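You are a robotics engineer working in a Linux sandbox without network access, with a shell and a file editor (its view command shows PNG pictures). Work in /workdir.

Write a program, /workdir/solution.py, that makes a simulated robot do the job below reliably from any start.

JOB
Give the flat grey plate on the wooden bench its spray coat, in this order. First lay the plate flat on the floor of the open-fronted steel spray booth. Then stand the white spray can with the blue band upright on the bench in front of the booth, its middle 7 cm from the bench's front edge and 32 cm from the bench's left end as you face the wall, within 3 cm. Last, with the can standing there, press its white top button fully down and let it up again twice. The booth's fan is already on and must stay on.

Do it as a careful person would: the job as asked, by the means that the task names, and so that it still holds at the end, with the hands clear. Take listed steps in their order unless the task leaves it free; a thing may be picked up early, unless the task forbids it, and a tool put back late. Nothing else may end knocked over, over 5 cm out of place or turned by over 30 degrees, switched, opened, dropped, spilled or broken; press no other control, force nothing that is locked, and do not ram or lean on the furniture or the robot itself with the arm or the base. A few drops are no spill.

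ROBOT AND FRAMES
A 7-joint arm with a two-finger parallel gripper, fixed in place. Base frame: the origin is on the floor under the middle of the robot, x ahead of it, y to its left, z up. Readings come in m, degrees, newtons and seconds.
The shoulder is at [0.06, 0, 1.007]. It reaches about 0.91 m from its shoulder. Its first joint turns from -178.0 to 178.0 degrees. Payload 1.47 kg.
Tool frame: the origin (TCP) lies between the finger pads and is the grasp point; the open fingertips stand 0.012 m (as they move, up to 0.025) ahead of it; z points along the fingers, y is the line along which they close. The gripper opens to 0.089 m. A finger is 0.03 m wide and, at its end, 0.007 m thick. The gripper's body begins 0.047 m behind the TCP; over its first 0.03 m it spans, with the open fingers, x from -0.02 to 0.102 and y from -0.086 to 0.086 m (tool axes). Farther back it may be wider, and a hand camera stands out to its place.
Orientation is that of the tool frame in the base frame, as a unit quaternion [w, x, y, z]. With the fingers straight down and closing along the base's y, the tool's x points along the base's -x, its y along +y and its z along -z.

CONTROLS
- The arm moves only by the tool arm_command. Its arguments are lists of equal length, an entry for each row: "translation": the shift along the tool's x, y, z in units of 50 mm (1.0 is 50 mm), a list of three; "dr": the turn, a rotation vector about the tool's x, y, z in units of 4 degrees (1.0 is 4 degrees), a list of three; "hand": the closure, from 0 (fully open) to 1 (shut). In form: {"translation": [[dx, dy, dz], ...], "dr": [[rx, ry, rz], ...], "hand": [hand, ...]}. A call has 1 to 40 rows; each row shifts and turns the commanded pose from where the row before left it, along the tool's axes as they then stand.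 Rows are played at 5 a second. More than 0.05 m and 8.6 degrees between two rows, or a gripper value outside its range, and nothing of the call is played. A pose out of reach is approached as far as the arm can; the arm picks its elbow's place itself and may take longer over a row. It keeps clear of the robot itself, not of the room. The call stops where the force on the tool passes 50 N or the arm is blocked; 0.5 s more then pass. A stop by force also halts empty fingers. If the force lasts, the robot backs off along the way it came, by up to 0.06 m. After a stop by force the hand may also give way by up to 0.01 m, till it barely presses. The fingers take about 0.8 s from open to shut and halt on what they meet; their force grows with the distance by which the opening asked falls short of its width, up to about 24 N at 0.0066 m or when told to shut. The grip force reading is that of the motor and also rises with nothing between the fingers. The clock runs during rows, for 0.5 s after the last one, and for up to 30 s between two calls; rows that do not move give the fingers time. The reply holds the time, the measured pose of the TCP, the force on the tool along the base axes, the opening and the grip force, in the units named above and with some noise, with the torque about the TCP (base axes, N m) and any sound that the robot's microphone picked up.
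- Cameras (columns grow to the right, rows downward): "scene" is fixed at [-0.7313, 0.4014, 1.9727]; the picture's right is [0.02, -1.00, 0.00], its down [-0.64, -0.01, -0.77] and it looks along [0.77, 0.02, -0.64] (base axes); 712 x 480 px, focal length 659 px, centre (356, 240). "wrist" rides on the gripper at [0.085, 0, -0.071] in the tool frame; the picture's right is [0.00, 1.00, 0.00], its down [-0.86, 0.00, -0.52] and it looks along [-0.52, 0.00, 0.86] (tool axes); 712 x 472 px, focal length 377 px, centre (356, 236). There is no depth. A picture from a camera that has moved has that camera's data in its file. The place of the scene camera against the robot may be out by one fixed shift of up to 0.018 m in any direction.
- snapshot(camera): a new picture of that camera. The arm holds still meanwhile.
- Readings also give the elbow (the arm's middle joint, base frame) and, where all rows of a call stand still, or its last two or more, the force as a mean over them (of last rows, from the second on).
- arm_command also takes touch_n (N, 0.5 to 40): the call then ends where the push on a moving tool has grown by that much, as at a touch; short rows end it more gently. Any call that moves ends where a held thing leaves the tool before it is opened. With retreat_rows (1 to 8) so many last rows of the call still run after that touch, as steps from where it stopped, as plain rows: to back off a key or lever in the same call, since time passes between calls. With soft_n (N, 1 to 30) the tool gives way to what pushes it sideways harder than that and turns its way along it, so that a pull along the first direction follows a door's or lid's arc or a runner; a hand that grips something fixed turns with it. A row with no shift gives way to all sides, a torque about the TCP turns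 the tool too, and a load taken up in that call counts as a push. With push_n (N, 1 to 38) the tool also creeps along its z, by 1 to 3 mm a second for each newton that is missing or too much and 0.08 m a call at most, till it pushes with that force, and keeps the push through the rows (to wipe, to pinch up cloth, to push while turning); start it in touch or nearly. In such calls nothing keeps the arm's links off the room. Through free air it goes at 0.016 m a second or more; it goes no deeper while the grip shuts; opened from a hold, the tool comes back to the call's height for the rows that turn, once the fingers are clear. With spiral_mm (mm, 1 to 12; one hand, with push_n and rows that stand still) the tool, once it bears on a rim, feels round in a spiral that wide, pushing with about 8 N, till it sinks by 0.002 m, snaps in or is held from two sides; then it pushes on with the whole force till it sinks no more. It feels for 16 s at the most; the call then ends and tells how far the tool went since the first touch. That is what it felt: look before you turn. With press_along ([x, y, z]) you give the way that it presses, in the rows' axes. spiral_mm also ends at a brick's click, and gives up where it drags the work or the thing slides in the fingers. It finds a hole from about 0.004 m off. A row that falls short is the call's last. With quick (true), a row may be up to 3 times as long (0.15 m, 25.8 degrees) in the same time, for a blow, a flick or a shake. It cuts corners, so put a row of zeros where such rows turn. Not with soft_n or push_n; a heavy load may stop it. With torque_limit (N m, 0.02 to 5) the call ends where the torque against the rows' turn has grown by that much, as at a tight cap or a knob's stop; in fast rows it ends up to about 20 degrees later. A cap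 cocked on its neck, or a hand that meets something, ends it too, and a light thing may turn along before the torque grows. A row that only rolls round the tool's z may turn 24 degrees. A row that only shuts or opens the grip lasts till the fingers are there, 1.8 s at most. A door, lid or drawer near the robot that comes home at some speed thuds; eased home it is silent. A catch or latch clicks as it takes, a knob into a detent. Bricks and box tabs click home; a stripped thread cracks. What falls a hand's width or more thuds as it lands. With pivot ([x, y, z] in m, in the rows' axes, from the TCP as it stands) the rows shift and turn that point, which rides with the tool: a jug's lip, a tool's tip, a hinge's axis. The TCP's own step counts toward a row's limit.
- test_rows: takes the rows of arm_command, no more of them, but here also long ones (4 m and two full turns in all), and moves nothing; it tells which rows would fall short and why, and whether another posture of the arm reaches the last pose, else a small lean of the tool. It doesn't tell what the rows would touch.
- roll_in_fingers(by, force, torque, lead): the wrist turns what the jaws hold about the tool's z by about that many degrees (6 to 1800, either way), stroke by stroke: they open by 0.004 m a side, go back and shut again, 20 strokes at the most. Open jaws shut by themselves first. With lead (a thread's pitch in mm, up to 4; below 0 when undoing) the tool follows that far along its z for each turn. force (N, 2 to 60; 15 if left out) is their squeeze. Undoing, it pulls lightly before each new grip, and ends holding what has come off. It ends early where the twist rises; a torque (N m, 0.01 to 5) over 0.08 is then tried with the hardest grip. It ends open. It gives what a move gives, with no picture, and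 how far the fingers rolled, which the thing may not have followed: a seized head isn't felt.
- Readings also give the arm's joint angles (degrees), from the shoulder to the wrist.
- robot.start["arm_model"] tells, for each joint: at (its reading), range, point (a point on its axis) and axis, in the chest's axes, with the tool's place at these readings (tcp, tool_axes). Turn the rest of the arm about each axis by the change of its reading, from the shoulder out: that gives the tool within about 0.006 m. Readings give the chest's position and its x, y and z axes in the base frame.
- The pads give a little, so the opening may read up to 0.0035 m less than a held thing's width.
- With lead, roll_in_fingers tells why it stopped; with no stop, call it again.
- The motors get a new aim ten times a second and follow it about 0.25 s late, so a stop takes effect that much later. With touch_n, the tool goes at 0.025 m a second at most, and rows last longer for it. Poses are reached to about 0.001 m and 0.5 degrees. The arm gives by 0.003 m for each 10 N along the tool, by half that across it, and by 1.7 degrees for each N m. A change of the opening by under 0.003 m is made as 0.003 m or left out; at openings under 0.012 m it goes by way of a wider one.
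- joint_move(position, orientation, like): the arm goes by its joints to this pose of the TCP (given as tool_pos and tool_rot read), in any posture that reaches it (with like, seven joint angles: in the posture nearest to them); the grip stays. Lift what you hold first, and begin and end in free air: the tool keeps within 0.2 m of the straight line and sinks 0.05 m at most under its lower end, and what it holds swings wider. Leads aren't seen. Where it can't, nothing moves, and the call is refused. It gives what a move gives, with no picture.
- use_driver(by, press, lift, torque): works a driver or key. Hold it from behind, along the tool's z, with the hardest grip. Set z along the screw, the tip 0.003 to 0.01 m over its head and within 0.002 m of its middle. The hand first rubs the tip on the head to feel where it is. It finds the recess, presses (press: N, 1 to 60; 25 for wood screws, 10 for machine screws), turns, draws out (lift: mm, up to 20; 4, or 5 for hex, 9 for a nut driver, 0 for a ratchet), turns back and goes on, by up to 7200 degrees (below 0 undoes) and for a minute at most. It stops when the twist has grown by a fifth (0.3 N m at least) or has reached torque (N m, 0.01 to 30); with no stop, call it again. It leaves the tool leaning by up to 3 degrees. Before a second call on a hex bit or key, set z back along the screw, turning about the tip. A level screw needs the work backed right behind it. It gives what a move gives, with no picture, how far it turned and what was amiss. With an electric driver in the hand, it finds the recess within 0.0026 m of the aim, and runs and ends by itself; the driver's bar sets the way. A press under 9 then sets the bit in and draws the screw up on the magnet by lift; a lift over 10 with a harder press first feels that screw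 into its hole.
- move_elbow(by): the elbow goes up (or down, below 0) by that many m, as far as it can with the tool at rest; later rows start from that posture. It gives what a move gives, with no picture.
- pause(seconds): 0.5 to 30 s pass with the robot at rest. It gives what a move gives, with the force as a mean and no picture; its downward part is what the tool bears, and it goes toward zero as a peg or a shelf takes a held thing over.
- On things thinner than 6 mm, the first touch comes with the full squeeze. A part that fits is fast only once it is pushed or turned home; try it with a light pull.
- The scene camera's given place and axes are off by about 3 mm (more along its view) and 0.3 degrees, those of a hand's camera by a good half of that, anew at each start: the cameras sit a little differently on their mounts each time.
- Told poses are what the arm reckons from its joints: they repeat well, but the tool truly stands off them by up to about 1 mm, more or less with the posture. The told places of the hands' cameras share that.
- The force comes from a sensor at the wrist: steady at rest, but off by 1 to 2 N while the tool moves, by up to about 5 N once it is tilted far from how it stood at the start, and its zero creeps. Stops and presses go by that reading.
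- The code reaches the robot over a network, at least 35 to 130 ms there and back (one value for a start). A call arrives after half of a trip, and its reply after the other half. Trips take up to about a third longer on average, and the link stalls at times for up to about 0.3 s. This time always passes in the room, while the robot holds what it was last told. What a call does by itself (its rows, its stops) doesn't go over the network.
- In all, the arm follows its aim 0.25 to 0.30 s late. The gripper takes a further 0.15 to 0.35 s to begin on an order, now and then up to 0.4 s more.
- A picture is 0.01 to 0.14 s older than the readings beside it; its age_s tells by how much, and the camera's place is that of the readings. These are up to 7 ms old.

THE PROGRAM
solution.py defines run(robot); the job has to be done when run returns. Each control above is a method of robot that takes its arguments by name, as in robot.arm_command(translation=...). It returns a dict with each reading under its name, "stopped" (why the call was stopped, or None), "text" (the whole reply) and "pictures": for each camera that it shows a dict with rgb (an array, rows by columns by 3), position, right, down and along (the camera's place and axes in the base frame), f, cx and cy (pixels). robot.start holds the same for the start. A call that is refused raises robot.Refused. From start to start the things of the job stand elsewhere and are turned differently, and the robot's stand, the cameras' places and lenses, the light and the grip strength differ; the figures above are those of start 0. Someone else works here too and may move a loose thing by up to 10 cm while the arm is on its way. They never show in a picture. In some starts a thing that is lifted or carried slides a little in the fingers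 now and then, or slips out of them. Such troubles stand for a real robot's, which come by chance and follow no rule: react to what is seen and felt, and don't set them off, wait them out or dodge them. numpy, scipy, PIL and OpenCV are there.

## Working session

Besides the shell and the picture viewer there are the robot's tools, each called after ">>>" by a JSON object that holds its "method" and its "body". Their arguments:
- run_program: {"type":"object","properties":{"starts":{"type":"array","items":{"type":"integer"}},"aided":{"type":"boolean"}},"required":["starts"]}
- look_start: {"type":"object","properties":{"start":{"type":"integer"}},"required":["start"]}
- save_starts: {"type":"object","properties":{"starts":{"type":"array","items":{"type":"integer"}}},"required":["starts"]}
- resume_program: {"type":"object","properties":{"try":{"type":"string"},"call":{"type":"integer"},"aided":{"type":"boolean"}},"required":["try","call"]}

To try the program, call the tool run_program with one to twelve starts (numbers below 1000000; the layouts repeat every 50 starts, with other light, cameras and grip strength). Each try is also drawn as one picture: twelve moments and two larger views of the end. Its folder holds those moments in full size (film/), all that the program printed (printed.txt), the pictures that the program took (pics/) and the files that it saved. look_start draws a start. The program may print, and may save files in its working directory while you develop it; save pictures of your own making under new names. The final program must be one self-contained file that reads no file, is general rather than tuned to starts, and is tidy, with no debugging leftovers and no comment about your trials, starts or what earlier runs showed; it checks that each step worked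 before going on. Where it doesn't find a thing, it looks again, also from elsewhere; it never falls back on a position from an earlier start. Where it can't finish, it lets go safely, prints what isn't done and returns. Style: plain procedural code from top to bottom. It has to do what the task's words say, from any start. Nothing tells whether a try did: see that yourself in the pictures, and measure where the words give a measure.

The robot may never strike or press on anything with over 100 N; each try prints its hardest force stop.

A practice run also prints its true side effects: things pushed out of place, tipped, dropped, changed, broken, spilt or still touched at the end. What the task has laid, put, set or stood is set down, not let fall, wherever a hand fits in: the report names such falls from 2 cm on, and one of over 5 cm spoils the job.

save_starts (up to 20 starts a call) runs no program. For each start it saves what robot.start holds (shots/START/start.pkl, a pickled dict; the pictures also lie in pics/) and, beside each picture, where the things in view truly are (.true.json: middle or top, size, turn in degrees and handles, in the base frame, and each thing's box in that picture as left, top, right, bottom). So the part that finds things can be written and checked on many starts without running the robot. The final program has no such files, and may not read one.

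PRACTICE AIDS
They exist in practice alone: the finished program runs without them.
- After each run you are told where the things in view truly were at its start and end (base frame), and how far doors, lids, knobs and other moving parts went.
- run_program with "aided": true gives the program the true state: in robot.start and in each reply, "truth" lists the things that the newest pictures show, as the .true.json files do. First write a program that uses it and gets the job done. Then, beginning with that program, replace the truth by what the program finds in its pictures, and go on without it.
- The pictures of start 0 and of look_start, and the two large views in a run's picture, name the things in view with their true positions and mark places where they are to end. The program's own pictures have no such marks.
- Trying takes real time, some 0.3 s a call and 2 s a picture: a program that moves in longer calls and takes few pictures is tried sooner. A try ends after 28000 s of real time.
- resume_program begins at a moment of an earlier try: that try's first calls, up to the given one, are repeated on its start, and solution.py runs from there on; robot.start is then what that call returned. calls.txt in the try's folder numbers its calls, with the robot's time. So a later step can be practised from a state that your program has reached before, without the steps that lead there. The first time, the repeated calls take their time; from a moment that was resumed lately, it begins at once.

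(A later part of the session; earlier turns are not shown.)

>>> {"method": "run_program", "body": {"starts": [101,103,105,106,109,110,111,113,116,117,119,122]}}

```text
start 101: the program ran to its end; ended at 291 s after 257 calls; force stops 0; side effects: none; picture: runs/018_start101/film.png
truly, at the start (base frame, m): primed frame badge middle [0.521, 0.103, 0.904], turned -144.0 degrees; spray booth floor top [0.276, 0.629, 0.904], turned -45.0 degrees; blue spray paint can middle [0.502, 0.061, 1.0], turned -54.0 degrees; paint bench top top [0.47, 0.357, 0.9], turned 45.0 degrees; spray can button middle [0.502, 0.061, 1.104], slid to -0.0 (shut 0.0, open 0.004); drying cabinet door middle [0.669, 0.051, 1.133], turned to 0.0 degrees (shut 0.0, open 110.0); box of gauze pads middle [0.6, -0.035, 0.952], turned 115.0 degrees
truly, at the end (base frame, m): primed frame badge middle [0.281, 0.619, 0.908], turned -95.0 degrees; spray booth floor top [0.276, 0.629, 0.904], turned -45.0 degrees; blue spray paint can middle [0.072, 0.426, 0.992], turned 26.0 degrees; paint bench top top [0.47, 0.357, 0.9], turned 45.0 degrees; spray booth fan switch middle [0.197, 0.438, 1.34], turned to 90.0 degrees (shut 0.0, open 90.0); drying cabinet door middle [0.669, 0.051, 1.133], turned to 0.0 degrees (shut 0.0, open 110.0); box of gauze pads middle [0.6, -0.035, 0.952], turned 115.0 degrees
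truly, parts that move: spray can button slides from 0 (shut) to 4 (open) mm: -0 at the start, -0 to 4 on the way, -0 at the end; drying cabinet door turns from 0 (shut) to 110 (open) degrees: 0 at the start, 0 to 0 on the way, 0 at the end; drying cabinet start key slides from 0 (shut) to 4 (open) mm: -0 at the start, -0 to -0 on the way, -0 at the end; spray booth fan switch turns from 0 (shut) to 90 (open) degrees: 90 at the start, 90 to 90 on the way, 90 at the end
Done: the plate lies in the booth, the can stands on its spot, and its button was pressed twice.

start 103: the program ran to its end; ended at 285 s after 245 calls; force stops 0; side effects: none; picture: runs/018_start103/film.png
truly, at the start (base frame, m): primed frame badge middle [0.543, 0.078, 0.904], turned -140.0 degrees; spray booth floor top [0.311, 0.594, 0.904], turned -45.0 degrees; blue spray paint can middle [0.527, 0.034, 1.0], turned -50.0 degrees; paint bench top top [0.506, 0.322, 0.9], turned 45.0 degrees; spray can button middle [0.527, 0.034, 1.104], slid to -0.0 (shut 0.0, open 0.004); spray booth fan switch middle [0.233, 0.402, 1.34], turned to 90.0 degrees (shut 0.0, open 90.0)
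truly, at the end (base frame, m): primed frame badge middle [0.315, 0.586, 0.908], turned -99.0 degrees; spray booth floor top [0.311, 0.594, 0.904], turned -45.0 degrees; blue spray paint can middle [0.105, 0.391, 0.992], turned 13.0 degrees; paint bench top top [0.506, 0.322, 0.9], turned 45.0 degrees; spray can button middle [0.105, 0.391, 1.096], slid to -0.0 (shut 0.0, open 0.004); spray booth fan switch middle [0.233, 0.402, 1.34], turned to 90.0 degrees (shut 0.0, open 90.0); drying cabinet door middle [0.704, 0.015, 1.133], turned to 0.0 degrees (shut 0.0, open 110.0)
truly, parts that move: spray can button slides from 0 (shut) to 4 (open) mm: -0 at the start, -0 to 4 on the way, -0 at the end; spray booth fan switch turns from 0 (shut) to 90 (open) degrees: 90 at the start, 90 to 90 on the way, 90 at the end; drying cabinet door turns from 0 (shut) to 110 (open) degrees: 0 at the start, 0 to 0 on the way, 0 at the end; drying cabinet start key slides from 0 (shut) to 4 (open) mm: -0 at the start, -0 to -0 on the way, -0 at the end
Done: the plate lies in the booth, the can stands on its spot, and its button was pressed twice.

start 105: the program ran to its end; ended at 356 s after 295 calls; force stops 0; side effects: none; picture: runs/018_start105/film.png
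truly, at the start (base frame, m): primed frame badge middle [0.449, 0.24, 0.904], turned 99.0 degrees; blue spray paint can middle [0.421, 0.276, 1.0], turned -171.0 degrees; paint bench top top [0.541, 0.428, 0.9], turned 45.0 degrees; spray can button middle [0.421, 0.276, 1.104], slid to -0.0 (shut 0.0, open 0.004); spray booth fan switch middle [0.268, 0.508, 1.34], turned to 90.0 degrees (shut 0.0, open 90.0)
truly, at the end (base frame, m): primed frame badge middle [0.349, 0.691, 0.908], turned -143.0 degrees; spray booth floor top [0.347, 0.7, 0.904], turned -45.0 degrees; blue spray paint can middle [0.14, 0.499, 0.992], turned -177.0 degrees; paint bench top top [0.541, 0.428, 0.9], turned 45.0 degrees; spray booth fan switch middle [0.268, 0.508, 1.34], turned to 90.0 degrees (shut 0.0, open 90.0); drying cabinet door middle [0.739, 0.121, 1.133], turned to 0.0 degrees (shut 0.0, open 110.0)
truly, parts that move: spray can button slides from 0 (shut) to 4 (open) mm: -0 at the start, -0 to 4 on the way, -0 at the end; spray booth fan switch turns from 0 (shut) to 90 (open) degrees: 90 at the start, 90 to 90 on the way, 90 at the end; drying cabinet door turns from 0 (shut) to 110 (open) degrees: 0 at the start, 0 to 0 on the way, 0 at the end; drying cabinet start key slides from 0 (shut) to 4 (open) mm: -0 at the start, -0 to -0 on the way, -0 at the end
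Done: the plate lies in the booth, the can stands on its spot, and its button was pressed twice.

start 106: the program ran to its end; ended at 412 s after 316 calls; force stops 0; side effects: none; picture: runs/018_start106/film.png
truly, at the start (base frame, m): primed frame badge middle [0.402, -0.135, 0.904], turned 19.0 degrees; spray booth floor top [0.64, 0.25, 0.904], turned -90.0 degrees; blue spray paint can middle [0.432, -0.1, 1.0], turned 109.0 degrees; paint bench top top [0.585, -0.08, 0.9], turned 0.0 degrees; spray can button middle [0.432, -0.1, 1.104], slid to -0.0 (shut 0.0, open 0.004); spray booth fan switch middle [0.449, 0.17, 1.34], turned to 90.0 degrees (shut 0.0, open 90.0)
truly, at the end (base frame, m): primed frame badge middle [0.431, 0.116, 0.907], turned 51.0 degrees; spray booth floor top [0.64, 0.25, 0.904], turned -90.0 degrees; spray booth fan switch middle [0.449, 0.17, 1.34], turned to 90.0 degrees (shut 0.0, open 90.0)
truly, parts that move: spray can button slides from 0 (shut) to 4 (open) mm: -0 at the start, -0 to -0 on the way, -0 at the end; spray booth fan switch turns from 0 (shut) to 90 (open) degrees: 90 at the start, 90 to 90 on the way, 90 at the end; drying cabinet door turns from 0 (shut) to 110 (open) degrees: 0 at the start, 0 to 0 on the way, 0 at the end; drying cabinet start key slides from 0 (shut) to 4 (open) mm: -0 at the start, -0 to -0 on the way, -0 at the end
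Stopped because the plate could not be brought into the booth. Not done: lay the plate in the booth; stand the can on its spot; press the button twice.

start 109: the program ran to its end; ended at 299 s after 249 calls; force stops 0; side effects: none; picture: runs/018_start109/film.png
truly, at the start (base frame, m): primed frame badge middle [0.06, -0.433, 0.904], turned -160.0 degrees; spray booth floor top [0.629, -0.276, 0.904], turned -135.0 degrees; blue spray paint can middle [0.031, -0.469, 1.0], turned -70.0 degrees; paint bench top top [0.357, -0.47, 0.9], turned -45.0 degrees; spray can button middle [0.031, -0.469, 1.104], slid to -0.0 (shut 0.0, open 0.004); spray booth fan switch middle [0.438, -0.197, 1.34], turned to 90.0 degrees (shut 0.0, open 90.0); drying cabinet door middle [0.051, -0.669, 1.133], turned to 0.0 degrees (shut 0.0, open 110.0)
truly, at the end (base frame, m): primed frame badge middle [0.62, -0.278, 0.908], turned -102.0 degrees; spray booth floor top [0.629, -0.276, 0.904], turned -135.0 degrees; blue spray paint can middle [0.425, -0.071, 0.992], turned -61.0 degrees; paint bench top top [0.357, -0.47, 0.9], turned -45.0 degrees; spray can button middle [0.425, -0.071, 1.096], slid to -0.0 (shut 0.0, open 0.004); spray booth fan switch middle [0.438, -0.197, 1.34], turned to 90.0 degrees (shut 0.0, open 90.0); drying cabinet door middle [0.051, -0.669, 1.133], turned to 0.0 degrees (shut 0.0, open 110.0)
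truly, parts that move: spray can button slides from 0 (shut) to 4 (open) mm: -0 at the start, -0 to 4 on the way, -0 at the end; spray booth fan switch turns from 0 (shut) to 90 (open) degrees: 90 at the start, 90 to 90 on the way, 90 at the end; drying cabinet door turns from 0 (shut) to 110 (open) degrees: 0 at the start, 0 to 0 on the way, 0 at the end; drying cabinet start key slides from 0 (shut) to 4 (open) mm: -0 at the start, -0 to -0 on the way, -0 at the end
Done: the plate lies in the booth, the can stands on its spot, and its button was pressed twice.

start 110: the program ran to its end; ended at 329 s after 276 calls; force stops 0; side effects: none; picture: runs/018_start110/film.png
truly, at the start (base frame, m): primed frame badge middle [0.238, -0.462, 0.904], turned 35.0 degrees; spray booth floor top [0.665, -0.311, 0.904], turned -135.0 degrees; blue spray paint can middle [0.257, -0.421, 1.0], turned 125.0 degrees; paint bench top top [0.393, -0.505, 0.9], turned -45.0 degrees; spray can button middle [0.257, -0.421, 1.104], slid to -0.0 (shut 0.0, open 0.004); spray booth fan switch middle [0.473, -0.232, 1.34], turned to 90.0 degrees (shut 0.0, open 90.0)
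truly, at the end (base frame, m): primed frame badge middle [0.655, -0.314, 0.908], turned -163.0 degrees; spray booth floor top [0.665, -0.311, 0.904], turned -135.0 degrees; blue spray paint can middle [0.461, -0.107, 0.992], turned 119.0 degrees; paint bench top top [0.393, -0.505, 0.9], turned -45.0 degrees; spray booth fan switch middle [0.473, -0.232, 1.34], turned to 90.0 degrees (shut 0.0, open 90.0); drying cabinet door middle [0.086, -0.704, 1.133], turned to 0.0 degrees (shut 0.0, open 110.0)
truly, parts that move: spray can button slides from 0 (shut) to 4 (open) mm: -0 at the start, -0 to 4 on the way, -0 at the end; spray booth fan switch turns from 0 (shut) to 90 (open) degrees: 90 at the start, 90 to 90 on the way, 90 at the end; drying cabinet door turns from 0 (shut) to 110 (open) degrees: 0 at the start, 0 to 0 on the way, 0 at the end; drying cabinet start key slides from 0 (shut) to 4 (open) mm: -0 at the start, -0 to -0 on the way, -0 at the end
Done: the plate lies in the booth, the can stands on its spot, and its button was pressed twice.

start 111: the program ran to its end; ended at 315 s after 262 calls; force stops 0; side effects: none; picture: runs/018_start111/film.png
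truly, at the start (base frame, m): primed frame badge middle [0.581, -0.013, 0.904], turned -90.0 degrees; spray booth floor top [0.382, 0.523, 0.904], turned -45.0 degrees; blue spray paint can middle [0.603, -0.053, 1.0], turned 0.0 degrees; paint bench top top [0.576, 0.251, 0.9], turned 45.0 degrees; spray can button middle [0.603, -0.053, 1.104], slid to -0.0 (shut 0.0, open 0.004)
truly, at the end (base frame, m): primed frame badge middle [0.388, 0.499, 0.908], turned -118.0 degrees; spray booth floor top [0.382, 0.523, 0.904], turned -45.0 degrees; blue spray paint can middle [0.176, 0.32, 0.992], turned 115.0 degrees; paint bench top top [0.576, 0.251, 0.9], turned 45.0 degrees; spray can button middle [0.176, 0.32, 1.096], slid to -0.0 (shut 0.0, open 0.004); spray booth fan switch middle [0.303, 0.332, 1.34], turned to 90.0 degrees (shut 0.0, open 90.0); drying cabinet door middle [0.775, -0.055, 1.133], turned to 0.0 degrees (shut 0.0, open 110.0)
truly, parts that move: spray can button slides from 0 (shut) to 4 (open) mm: -0 at the start, -0 to 4 on the way, -0 at the end; drying cabinet door turns from 0 (shut) to 110 (open) degrees: 0 at the start, 0 to 0 on the way, 0 at the end; drying cabinet start key slides from 0 (shut) to 4 (open) mm: -0 at the start, -0 to -0 on the way, -0 at the end; spray booth fan switch turns from 0 (shut) to 90 (open) degrees: 90 at the start, 90 to 90 on the way, 90 at the end
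Done: the plate lies in the booth, the can stands on its spot, and its button was pressed twice.

start 113: the program ran to its end; ended at 276 s after 228 calls; force stops 0; side effects: none; picture: runs/018_start113/film.png
truly, at the start (base frame, m): primed frame badge middle [0.486, 0.134, 0.904], turned -166.0 degrees; spray booth floor top [0.311, 0.594, 0.904], turned -45.0 degrees; blue spray paint can middle [0.453, 0.103, 1.0], turned -76.0 degrees; spray can button middle [0.453, 0.103, 1.104], slid to -0.0 (shut 0.0, open 0.004); spray booth fan switch middle [0.233, 0.402, 1.34], turned to 90.0 degrees (shut 0.0, open 90.0)
truly, at the end (base frame, m): primed frame badge middle [0.315, 0.584, 0.908], turned -158.0 degrees; spray booth floor top [0.311, 0.594, 0.904], turned -45.0 degrees; blue spray paint can middle [0.106, 0.391, 0.992], turned -8.0 degrees; paint bench top top [0.506, 0.322, 0.9], turned 45.0 degrees; spray can button middle [0.106, 0.391, 1.096], slid to -0.0 (shut 0.0, open 0.004); spray booth fan switch middle [0.233, 0.402, 1.34], turned to 90.0 degrees (shut 0.0, open 90.0); drying cabinet door middle [0.704, 0.015, 1.133], turned to 0.0 degrees (shut 0.0, open 110.0)
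truly, parts that move: spray can button slides from 0 (shut) to 4 (open) mm: -0 at the start, -0 to 4 on the way, -0 at the end; spray booth fan switch turns from 0 (shut) to 90 (open) degrees: 90 at the start, 90 to 90 on the way, 90 at the end; drying cabinet door turns from 0 (shut) to 110 (open) degrees: 0 at the start, 0 to 0 on the way, 0 at the end; drying cabinet start key slides from 0 (shut) to 4 (open) mm: -0 at the start, -0 to -0 on the way, -0 at the end
Done: the plate lies in the booth, the can stands on its spot, and its button was pressed twice.

start 116: the program ran to its end; ended at 254 s after 225 calls; force stops 0; side effects: none; picture: runs/018_start116/film.png
truly, at the start (base frame, m): primed frame badge middle [0.424, 0.16, 0.904], turned -157.0 degrees; spray booth floor top [0.311, 0.665, 0.904], turned -45.0 degrees; blue spray paint can middle [0.396, 0.124, 1.0], turned -67.0 degrees; paint bench top top [0.506, 0.392, 0.9], turned 45.0 degrees; spray can button middle [0.396, 0.124, 1.104], slid to -0.0 (shut 0.0, open 0.004); spray booth fan switch middle [0.233, 0.473, 1.34], turned to 90.0 degrees (shut 0.0, open 90.0)
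truly, at the end (base frame, m): primed frame badge middle [0.316, 0.656, 0.908], turned -156.0 degrees; spray booth floor top [0.311, 0.665, 0.904], turned -45.0 degrees; blue spray paint can middle [0.106, 0.463, 0.992], turned -20.0 degrees; paint bench top top [0.506, 0.392, 0.9], turned 45.0 degrees; spray can button middle [0.106, 0.463, 1.096], slid to -0.0 (shut 0.0, open 0.004); spray booth fan switch middle [0.233, 0.473, 1.34], turned to 90.0 degrees (shut 0.0, open 90.0); drying cabinet door middle [0.704, 0.086, 1.133], turned to 0.0 degrees (shut 0.0, open 110.0)
truly, parts that move: spray can button slides from 0 (shut) to 4 (open) mm: -0 at the start, -0 to 4 on the way, -0 at the end; spray booth fan switch turns from 0 (shut) to 90 (open) degrees: 90 at the start, 90 to 90 on the way, 90 at the end; drying cabinet door turns from 0 (shut) to 110 (open) degrees: 0 at the start, 0 to 0 on the way, 0 at the end; drying cabinet start key slides from 0 (shut) to 4 (open) mm: -0 at the start, -0 to -0 on the way, -0 at the end
Done: the plate lies in the booth, the can stands on its spot, and its button was pressed twice.

start 117: the program ran to its end; ended at 271 s after 213 calls; force stops 0; side effects: none; picture: runs/018_start117/film.png
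truly, at the start (base frame, m): primed frame badge middle [0.385, 0.232, 0.904], turned -165.0 degrees; spray booth floor top [0.382, 0.665, 0.904], turned -45.0 degrees; blue spray paint can middle [0.352, 0.199, 1.0], turned -75.0 degrees; paint bench top top [0.576, 0.392, 0.9], turned 45.0 degrees; spray can button middle [0.352, 0.199, 1.104], slid to -0.0 (shut 0.0, open 0.004); spray booth fan switch middle [0.303, 0.473, 1.34], turned to 90.0 degrees (shut 0.0, open 90.0)
truly, at the end (base frame, m): primed frame badge middle [0.386, 0.655, 0.908], turned -117.0 degrees; spray booth floor top [0.382, 0.665, 0.904], turned -45.0 degrees; blue spray paint can middle [0.177, 0.461, 0.992], turned -77.0 degrees; paint bench top top [0.576, 0.392, 0.9], turned 45.0 degrees; spray can button middle [0.177, 0.461, 1.096], slid to -0.0 (shut 0.0, open 0.004); spray booth fan switch middle [0.303, 0.473, 1.34], turned to 90.0 degrees (shut 0.0, open 90.0); drying cabinet door middle [0.775, 0.086, 1.133], turned to 0.0 degrees (shut 0.0, open 110.0)
truly, parts that move: spray can button slides from 0 (shut) to 4 (open) mm: -0 at the start, -0 to 4 on the way, -0 at the end; spray booth fan switch turns from 0 (shut) to 90 (open) degrees: 90 at the start, 90 to 90 on the way, 90 at the end; drying cabinet door turns from 0 (shut) to 110 (open) degrees: 0 at the start, 0 to 0 on the way, 0 at the end; drying cabinet start key slides from 0 (shut) to 4 (open) mm: -0 at the start, -0 to -0 on the way, -0 at the end
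Done: the plate lies in the booth, the can stands on its spot, and its button was pressed twice.

start 119: the program ran to its end; ended at 370 s after 300 calls; force stops 0; side effects: none; picture: runs/018_start119/film.png
truly, at the start (base frame, m): primed frame badge middle [0.252, 0.298, 0.904], turned -53.0 degrees; spray booth floor top [0.311, 0.594, 0.904], turned -45.0 degrees; blue spray paint can middle [0.294, 0.28, 1.0], turned 37.0 degrees; paint bench top top [0.506, 0.322, 0.9], turned 45.0 degrees; spray can button middle [0.294, 0.28, 1.104], slid to -0.0 (shut 0.0, open 0.004); spray booth fan switch middle [0.233, 0.402, 1.34], turned to 90.0 degrees (shut 0.0, open 90.0)
truly, at the end (base frame, m): primed frame badge middle [0.253, 0.345, 0.906], turned -45.0 degrees; spray booth floor top [0.311, 0.594, 0.904], turned -45.0 degrees; blue spray paint can middle [0.018, 0.487, 0.992], turned -174.0 degrees; paint bench top top [0.506, 0.322, 0.9], turned 45.0 degrees; spray can button middle [0.018, 0.487, 1.096], slid to -0.0 (shut 0.0, open 0.004); spray booth fan switch middle [0.233, 0.402, 1.34], turned to 90.0 degrees (shut 0.0, open 90.0)
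truly, parts that move: spray can button slides from 0 (shut) to 4 (open) mm: -0 at the start, -0 to -0 on the way, -0 at the end; spray booth fan switch turns from 0 (shut) to 90 (open) degrees: 90 at the start, 90 to 90 on the way, 90 at the end; drying cabinet door turns from 0 (shut) to 110 (open) degrees: 0 at the start, 0 to 0 on the way, 0 at the end; drying cabinet start key slides from 0 (shut) to 4 (open) mm: -0 at the start, -0 to -0 on the way, -0 at the end
Stopped because the plate could not be brought into the booth. Not done: lay the plate in the booth; stand the can on its spot; press the button twice.

start 122: the program ran to its end; ended at 308 s after 260 calls; force stops 0; side effects: none; picture: runs/018_start122/film.png
truly, at the start (base frame, m): primed frame badge middle [0.483, 0.313, 0.904], turned 124.0 degrees; spray booth floor top [0.311, 0.665, 0.904], turned -45.0 degrees; blue spray paint can middle [0.442, 0.334, 1.0], turned -146.0 degrees; spray can button middle [0.442, 0.334, 1.104], slid to -0.0 (shut 0.0, open 0.004); spray booth fan switch middle [0.233, 0.473, 1.34], turned to 90.0 degrees (shut 0.0, open 90.0); drying cabinet door middle [0.704, 0.086, 1.133], turned to 0.0 degrees (shut 0.0, open 110.0)
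truly, at the end (base frame, m): primed frame badge middle [0.319, 0.655, 0.908], turned 98.0 degrees; spray booth floor top [0.311, 0.665, 0.904], turned -45.0 degrees; blue spray paint can middle [0.108, 0.461, 0.992], turned -110.0 degrees; paint bench top top [0.506, 0.392, 0.9], turned 45.0 degrees; spray can button middle [0.108, 0.461, 1.096], slid to -0.0 (shut 0.0, open 0.004); spray booth fan switch middle [0.233, 0.473, 1.34], turned to 90.0 degrees (shut 0.0, open 90.0); drying cabinet door middle [0.704, 0.086, 1.133], turned to 0.0 degrees (shut 0.0, open 110.0); box of gauze pads middle [0.658, -0.022, 0.952], turned 115.0 degrees
truly, parts that move: spray can button slides from 0 (shut) to 4 (open) mm: -0 at the start, -0 to 4 on the way, -0 at the end; spray booth fan switch turns from 0 (shut) to 90 (open) degrees: 90 at the start, 90 to 90 on the way, 90 at the end; drying cabinet door turns from 0 (shut) to 110 (open) degrees: 0 at the start, 0 to 0 on the way, 0 at the end; drying cabinet start key slides from 0 (shut) to 4 (open) mm: -0 at the start, -0 to -0 on the way, -0 at the end
Done: the plate lies in the booth, the can stands on its spot, and its button was pressed twice.
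```

View /workdir/runs/018_start106/film.png

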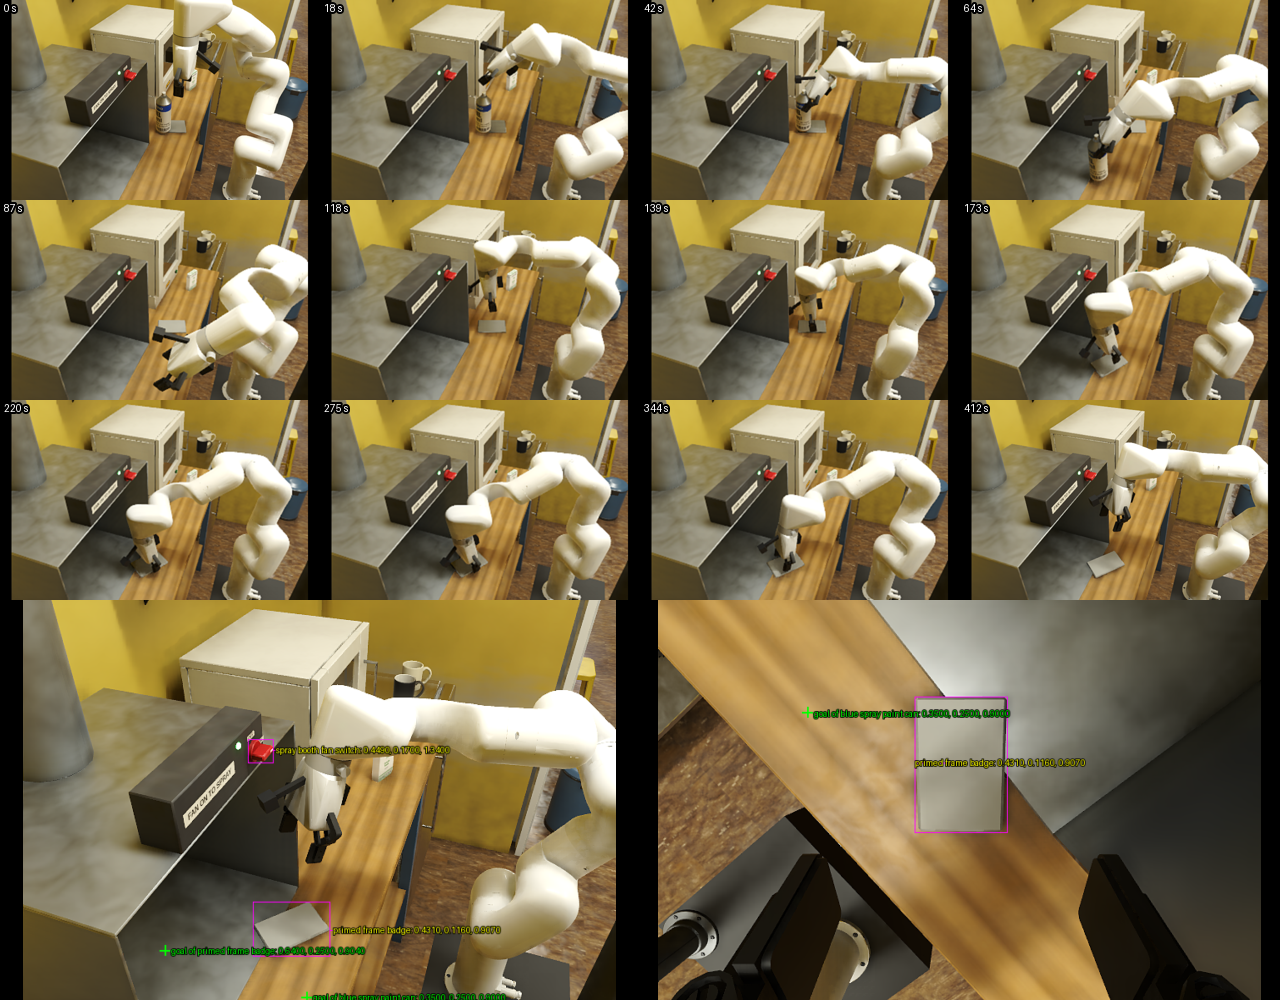

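```bash
cd /workdir/runs; ls 018_start106 018_start106/pics | tr '\n' ' '; for s in 106 119; do echo; awk '{c=$4; if(c!=p){if(p)printf "%s:%s x%d | ",n,substr(p,1,5),k; n=$1"@"$2; k=0} k++; p=c} END{printf "%s:%s x%d\n",n,p,k}' 018_start$s/calls.txt; done
```

```text
018_start106: calls.txt film film.png pics printed.txt solution.py  018_start106/pics: 000_scene.json 000_scene.png 000_wrist.json 000_wrist.png 001_scene.json 001_scene.png 002_wrist.json 002_wrist.png 009_wrist.json 009_wrist.png 013_wrist.json 013_wrist.png 021_wrist.json 021_wrist.png 024_wrist.json 024_wrist.png 028_wrist.json 028_wrist.png 033_wrist.json 033_wrist.png 035_wrist.json 035_wrist.png 089_wrist.json 089_wrist.png 093_wrist.json 093_wrist.png 096_wrist.json 096_wrist.png 101_wrist.json 101_wrist.png 103_wrist.json 103_wrist.png 107_wrist.json 107_wrist.png 110_wrist.json 110_wrist.png 119_wrist.json 119_wrist.png 121_wrist.json 121_wrist.png 130_wrist.json 130_wrist.png 132_wrist.json 132_wrist.png 135_wrist.json 135_wrist.png 168_wrist.json 168_wrist.png 171_wrist.json 171_wrist.png 173_wrist.json 173_wrist.png 176_wrist.json 176_wrist.png 180_wrist.json 180_wrist.png 185_wrist.json 185_wrist.png 188_wrist.json 188_wrist.png 191_wrist.json 191_wrist.png 194_wrist.json 194_wrist.png 200_wrist.json 200_wrist.png 202_wrist.json 202_wrist.png 205_wrist.json 205_wrist.png 209_wrist.json 209_wrist.png 214_wrist.json 214_wrist.png 216_wrist.json 216_wrist.png 220_wrist.json 220_wrist.png 223_wrist.json 223_wrist.png 229_wrist.json 229_wrist.png 231_wrist.json 231_wrist.png 234_wrist.json 234_wrist.png 237_wrist.json 237_wrist.png 243_wrist.json 243_wrist.png 245_wrist.json 245_wrist.png 248_wrist.json 248_wrist.png 251_wrist.json 251_wrist.png 257_wrist.json 257_wrist.png 259_wrist.json 259_wrist.png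 262_wrist.json 262_wrist.png 265_wrist.json 265_wrist.png 271_wrist.json 271_wrist.png 273_wrist.json 273_wrist.png 276_wrist.json 276_wrist.png 279_wrist.json 279_wrist.png 285_wrist.json 285_wrist.png 287_wrist.json 287_wrist.png 290_wrist.json 290_wrist.png 293_wrist.json 293_wrist.png 299_wrist.json 299_wrist.png 301_wrist.json 301_wrist.png 312_wrist.json 312_wrist.png 316_wrist.json 316_wrist.png 318_wrist.json 318_wrist.png 321_wrist.json 321_wrist.png 325_wrist.json 325_wrist.png 330_wrist.json 330_wrist.png 332_wrist.json 332_wrist.png 335_wrist.json 335_wrist.png 339_wrist.json 339_wrist.png 344_wrist.json 344_wrist.png 346_wrist.json 346_wrist.png 349_wrist.json 349_wrist.png 353_wrist.json 353_wrist.png 
1@0.1:snaps x2 | 3@2.7:joint x5 | 8@9.4:snaps x1 | 9@10.8:joint x2 | 11@12.0:snaps x1 | 12@13.6:joint x6 | 18@19.1:snaps x1 | 19@20.9:joint x2 | 21@22.3:snaps x1 | 22@24.4:joint x2 | 24@25.7:snaps x1 | 25@28.3:joint x3 | 28@31.5:snaps x1 | 29@33.6:arm_c x1 | 30@33.6:snaps x1 | 31@36.1:arm_c x1 | 32@37.2:pause x1 | 33@39.5:arm_c x2 | 35@42.0:pause x2 | 37@44.8:joint x1 | 38@45.9:pause x1 | 39@47.5:arm_c x1 | 40@48.6:pause x2 | 42@51.4:joint x30 | 72@80.7:arm_c x3 | 75@85.5:snaps x1 | 76@87.2:joint x2 | 78@88.2:snaps x1 | 79@89.6:joint x2 | 81@90.7:snaps x1 | 82@92.7:joint x3 | 85@95.8:snaps x1 | 86@97.0:joint x1 | 87@97.1:snaps x1 | 88@98.7:joint x2 | 90@100.0:snaps x1 | 91@102.4:joint x2 | 93@103.7:snaps x1 | 94@111.5:joint x6 | 100@118.0:snaps x1 | 101@121.3:arm_c x1 | 102@121.4:snaps x1 | 103@124.6:arm_c x6 | 109@133.5:snaps x1 | 110@135.9:joint x1 | 111@136.0:snaps x1 | 112@139.2:arm_c x1 | 113@139.3:snaps x1 | 114@142.5:arm_c x4 | 118@150.1:pause x1 | 119@151.1:joint x20 | 139@169.4:arm_c x3 | 142@173.5:snaps x1 | 143@175.7:joint x2 | 145@176.7:snaps x1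 | 146@178.3:arm_c x1 | 147@178.4:snaps x1 | 148@181.1:arm_c x2 | 150@182.5:snaps x1 | 151@185.2:arm_c x2 | 153@186.6:snaps x1 | 154@189.3:arm_c x3 | 157@193.9:joint x1 | 158@194.0:snaps x1 | 159@195.5:arm_c x1 | 160@195.6:snaps x1 | 161@198.7:arm_c x2 | 163@200.1:snaps x1 | 164@203.0:arm_c x2 | 166@204.3:snaps x1 | 167@207.0:arm_c x3 | 170@211.3:joint x1 | 171@211.4:snaps x1 | 172@213.0:arm_c x1 | 173@213.1:snaps x1 | 174@215.8:arm_c x2 | 176@217.1:snaps x1 | 177@219.8:arm_c x2 | 179@221.1:snaps x1 | 180@223.8:arm_c x3 | 183@228.1:joint x1 | 184@228.2:snaps x1 | 185@229.8:arm_c x1 | 186@229.8:snaps x1 | 187@232.7:arm_c x2 | 189@234.1:snaps x1 | 190@236.7:arm_c x2 | 192@238.0:snaps x1 | 193@240.8:arm_c x3 | 196@245.4:joint x1 | 197@245.5:snaps x1 | 198@247.0:arm_c x1 | 199@247.1:snaps x1 | 200@249.9:arm_c x2 | 202@251.2:snaps x1 | 203@254.0:arm_c x2 | 205@255.4:snaps x1 | 206@258.0:arm_c x3 | 209@262.4:joint x1 | 210@262.5:snaps x1 | 211@264.1:arm_c x1 | 212@264.2:snaps x1 | 213@266.9:arm_c x2 | 215@268.2:snaps x1 | 216@271.0:arm_c x2 | 218@272.4:snaps x1 | 219@275.0:arm_c x3 | 222@279.3:joint x1 | 223@279.4:snaps x1 | 224@280.9:arm_c x1 | 225@281.0:snaps x1 | 226@283.7:arm_c x2 | 228@285.0:snaps x1 | 229@287.8:arm_c x2 | 231@289.2:snaps x1 | 232@291.8:arm_c x3 | 235@296.4:joint x1 | 236@296.5:snaps x1 | 237@298.0:arm_c x1 | 238@298.1:snaps x1 | 239@300.8:arm_c x2 | 241@302.1:snaps x1 | 242@304.9:arm_c x2 | 244@306.2:snaps x1 | 245@308.9:arm_c x3 | 248@313.1:joint x1 | 249@313.2:snaps x1 | 250@314.7:arm_c x1 | 251@314.8:snaps x1 | 252@317.4:arm_c x2 | 254@318.8:snaps x1 | 255@321.5:arm_c x2 | 257@322.9:snaps x1 | 258@325.6:arm_c x3 | 261@330.0:joint x1 | 262@330.1:snaps x1 | 263@331.6:arm_c x1 | 264@331.7:snaps x1 | 265@334.7:arm_c x4 | 269@341.3:pause x1 | 270@342.2:joint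 x2 | 272@345.6:arm_c x2 | 274@347.7:snaps x1 | 275@350.1:joint x3 | 278@352.3:snaps x1 | 279@355.4:arm_c x1 | 280@355.5:snaps x1 | 281@358.2:arm_c x2 | 283@359.5:snaps x1 | 284@362.5:arm_c x2 | 286@363.9:snaps x1 | 287@366.7:arm_c x3 | 290@372.1:joint x1 | 291@372.2:snaps x1 | 292@375.3:arm_c x1 | 293@375.4:snaps x1 | 294@378.1:arm_c x2 | 296@379.4:snaps x1 | 297@382.0:arm_c x2 | 299@383.4:snaps x1 | 300@386.2:arm_c x3 | 303@391.8:joint x1 | 304@391.9:snaps x1 | 305@395.1:arm_c x1 | 306@395.2:snaps x1 | 307@398.0:arm_c x2 | 309@399.4:snaps x1 | 310@402.0:arm_c x2 | 312@403.3:snaps x1 | 313@406.0:arm_command x4

1@0.1:snaps x2 | 3@1.8:joint x4 | 7@6.2:snaps x1 | 8@8.2:joint x2 | 10@9.8:snaps x1 | 11@11.6:joint x3 | 14@14.2:snaps x1 | 15@16.0:joint x2 | 17@17.3:snaps x1 | 18@19.2:joint x2 | 20@20.6:snaps x1 | 21@23.5:joint x6 | 27@31.2:snaps x1 | 28@33.9:arm_c x1 | 29@34.0:snaps x1 | 30@36.2:arm_c x1 | 31@37.2:pause x1 | 32@39.4:arm_c x2 | 34@41.8:pause x1 | 35@43.2:arm_c x1 | 36@44.3:pause x2 | 38@46.9:joint x34 | 72@80.2:arm_c x3 | 75@85.2:snaps x1 | 76@87.4:joint x2 | 78@88.6:snaps x1 | 79@90.7:joint x2 | 81@92.3:snaps x1 | 82@93.4:joint x1 | 83@93.5:snaps x1 | 84@95.4:joint x3 | 87@98.2:snaps x1 | 88@99.8:joint x2 | 90@101.2:snaps x1 | 91@102.9:joint x2 | 93@104.1:snaps x1 | 94@112.1:joint x10 | 104@121.2:snaps x1 | 105@122.6:arm_c x1 | 106@122.7:snaps x1 | 107@123.9:arm_c x1 | 108@124.0:snaps x1 | 109@127.0:arm_c x4 | 113@133.5:pause x1 | 114@134.5:joint x1 | 115@136.4:arm_c x2 | 117@138.5:snaps x1 | 118@140.8:joint x1 | 119@140.8:snaps x1 | 120@142.3:arm_c x1 | 121@142.3:snaps x1 | 122@145.5:arm_c x4 | 126@152.1:pause x1 | 127@153.1:joint x3 | 130@157.2:arm_c x2 | 132@159.2:snaps x1 | 133@161.8:joint x1 | 134@161.9:snaps x1 | 135@163.3:arm_c x1 | 136@163.4:snaps x1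 | 137@165.9:arm_c x2 | 139@167.2:snaps x1 | 140@169.9:arm_c x2 | 142@171.1:snaps x1 | 143@173.7:arm_c x3 | 146@178.0:joint x1 | 147@178.1:snaps x1 | 148@179.5:arm_c x1 | 149@179.5:snaps x1 | 150@182.2:arm_c x2 | 152@183.4:snaps x1 | 153@186.1:arm_c x2 | 155@187.3:snaps x1 | 156@189.9:arm_c x3 | 159@194.3:joint x1 | 160@194.3:snaps x1 | 161@195.8:arm_c x1 | 162@195.8:snaps x1 | 163@198.4:arm_c x2 | 165@199.7:snaps x1 | 166@202.2:arm_c x2 | 168@203.4:snaps x1 | 169@206.1:arm_c x3 | 172@210.2:joint x1 | 173@210.2:snaps x1 | 174@211.7:arm_c x1 | 175@211.7:snaps x1 | 176@214.6:arm_c x2 | 178@215.8:snaps x1 | 179@218.4:arm_c x2 | 181@219.6:snaps x1 | 182@222.2:arm_c x3 | 185@226.5:joint x1 | 186@226.6:snaps x1 | 187@228.0:arm_c x1 | 188@228.1:snaps x1 | 189@231.0:arm_c x2 | 191@232.2:snaps x1 | 192@235.0:arm_c x2 | 194@236.2:snaps x1 | 195@239.0:arm_c x3 | 198@243.4:joint x1 | 199@243.5:snaps x1 | 200@245.0:arm_c x1 | 201@245.0:snaps x1 | 202@247.7:arm_c x2 | 204@248.9:snaps x1 | 205@251.7:arm_c x2 | 207@252.9:snaps x1 | 208@255.6:arm_c x3 | 211@259.7:joint x1 | 212@259.7:snaps x1 | 213@261.2:arm_c x1 | 214@261.2:snaps x1 | 215@264.0:arm_c x2 | 217@265.3:snaps x1 | 218@268.1:arm_c x2 | 220@269.3:snaps x1 | 221@272.1:arm_c x3 | 224@276.3:joint x1 | 225@276.4:snaps x1 | 226@277.8:arm_c x1 | 227@277.8:snaps x1 | 228@280.6:arm_c x2 | 230@281.8:snaps x1 | 231@284.5:arm_c x2 | 233@285.8:snaps x1 | 234@288.5:arm_c x3 | 237@292.8:joint x1 | 238@292.8:snaps x1 | 239@294.3:arm_c x1 | 240@294.3:snaps x1 | 241@297.1:arm_c x2 | 243@298.3:snaps x1 | 244@300.9:arm_c x2 | 246@302.1:snaps x1 | 247@304.7:arm_c x3 | 250@309.0:joint x1 | 251@309.1:snaps x1 | 252@310.5:arm_c x1 | 253@310.6:snaps x1 | 254@313.3:arm_c x2 | 256@314.6:snaps x1 | 257@317.3:arm_c x2 | 259@318.5:snaps x1 | 260@321.2:arm_c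 x3 | 263@325.3:joint x1 | 264@325.4:snaps x1 | 265@326.8:arm_c x1 | 266@326.9:snaps x1 | 267@328.1:arm_c x1 | 268@328.2:snaps x1 | 269@330.9:arm_c x2 | 271@332.2:snaps x1 | 272@334.8:arm_c x3 | 275@338.9:joint x1 | 276@338.9:snaps x1 | 277@340.4:arm_c x1 | 278@340.5:snaps x1 | 279@343.2:arm_c x2 | 281@344.4:snaps x1 | 282@347.2:arm_c x2 | 284@348.4:snaps x1 | 285@351.0:arm_c x3 | 288@355.2:joint x1 | 289@355.3:snaps x1 | 290@356.7:arm_c x1 | 291@356.8:snaps x1 | 292@359.6:arm_c x2 | 294@360.8:snaps x1 | 295@363.4:arm_c x2 | 297@364.6:snaps x1 | 298@367.4:arm_command x3
```

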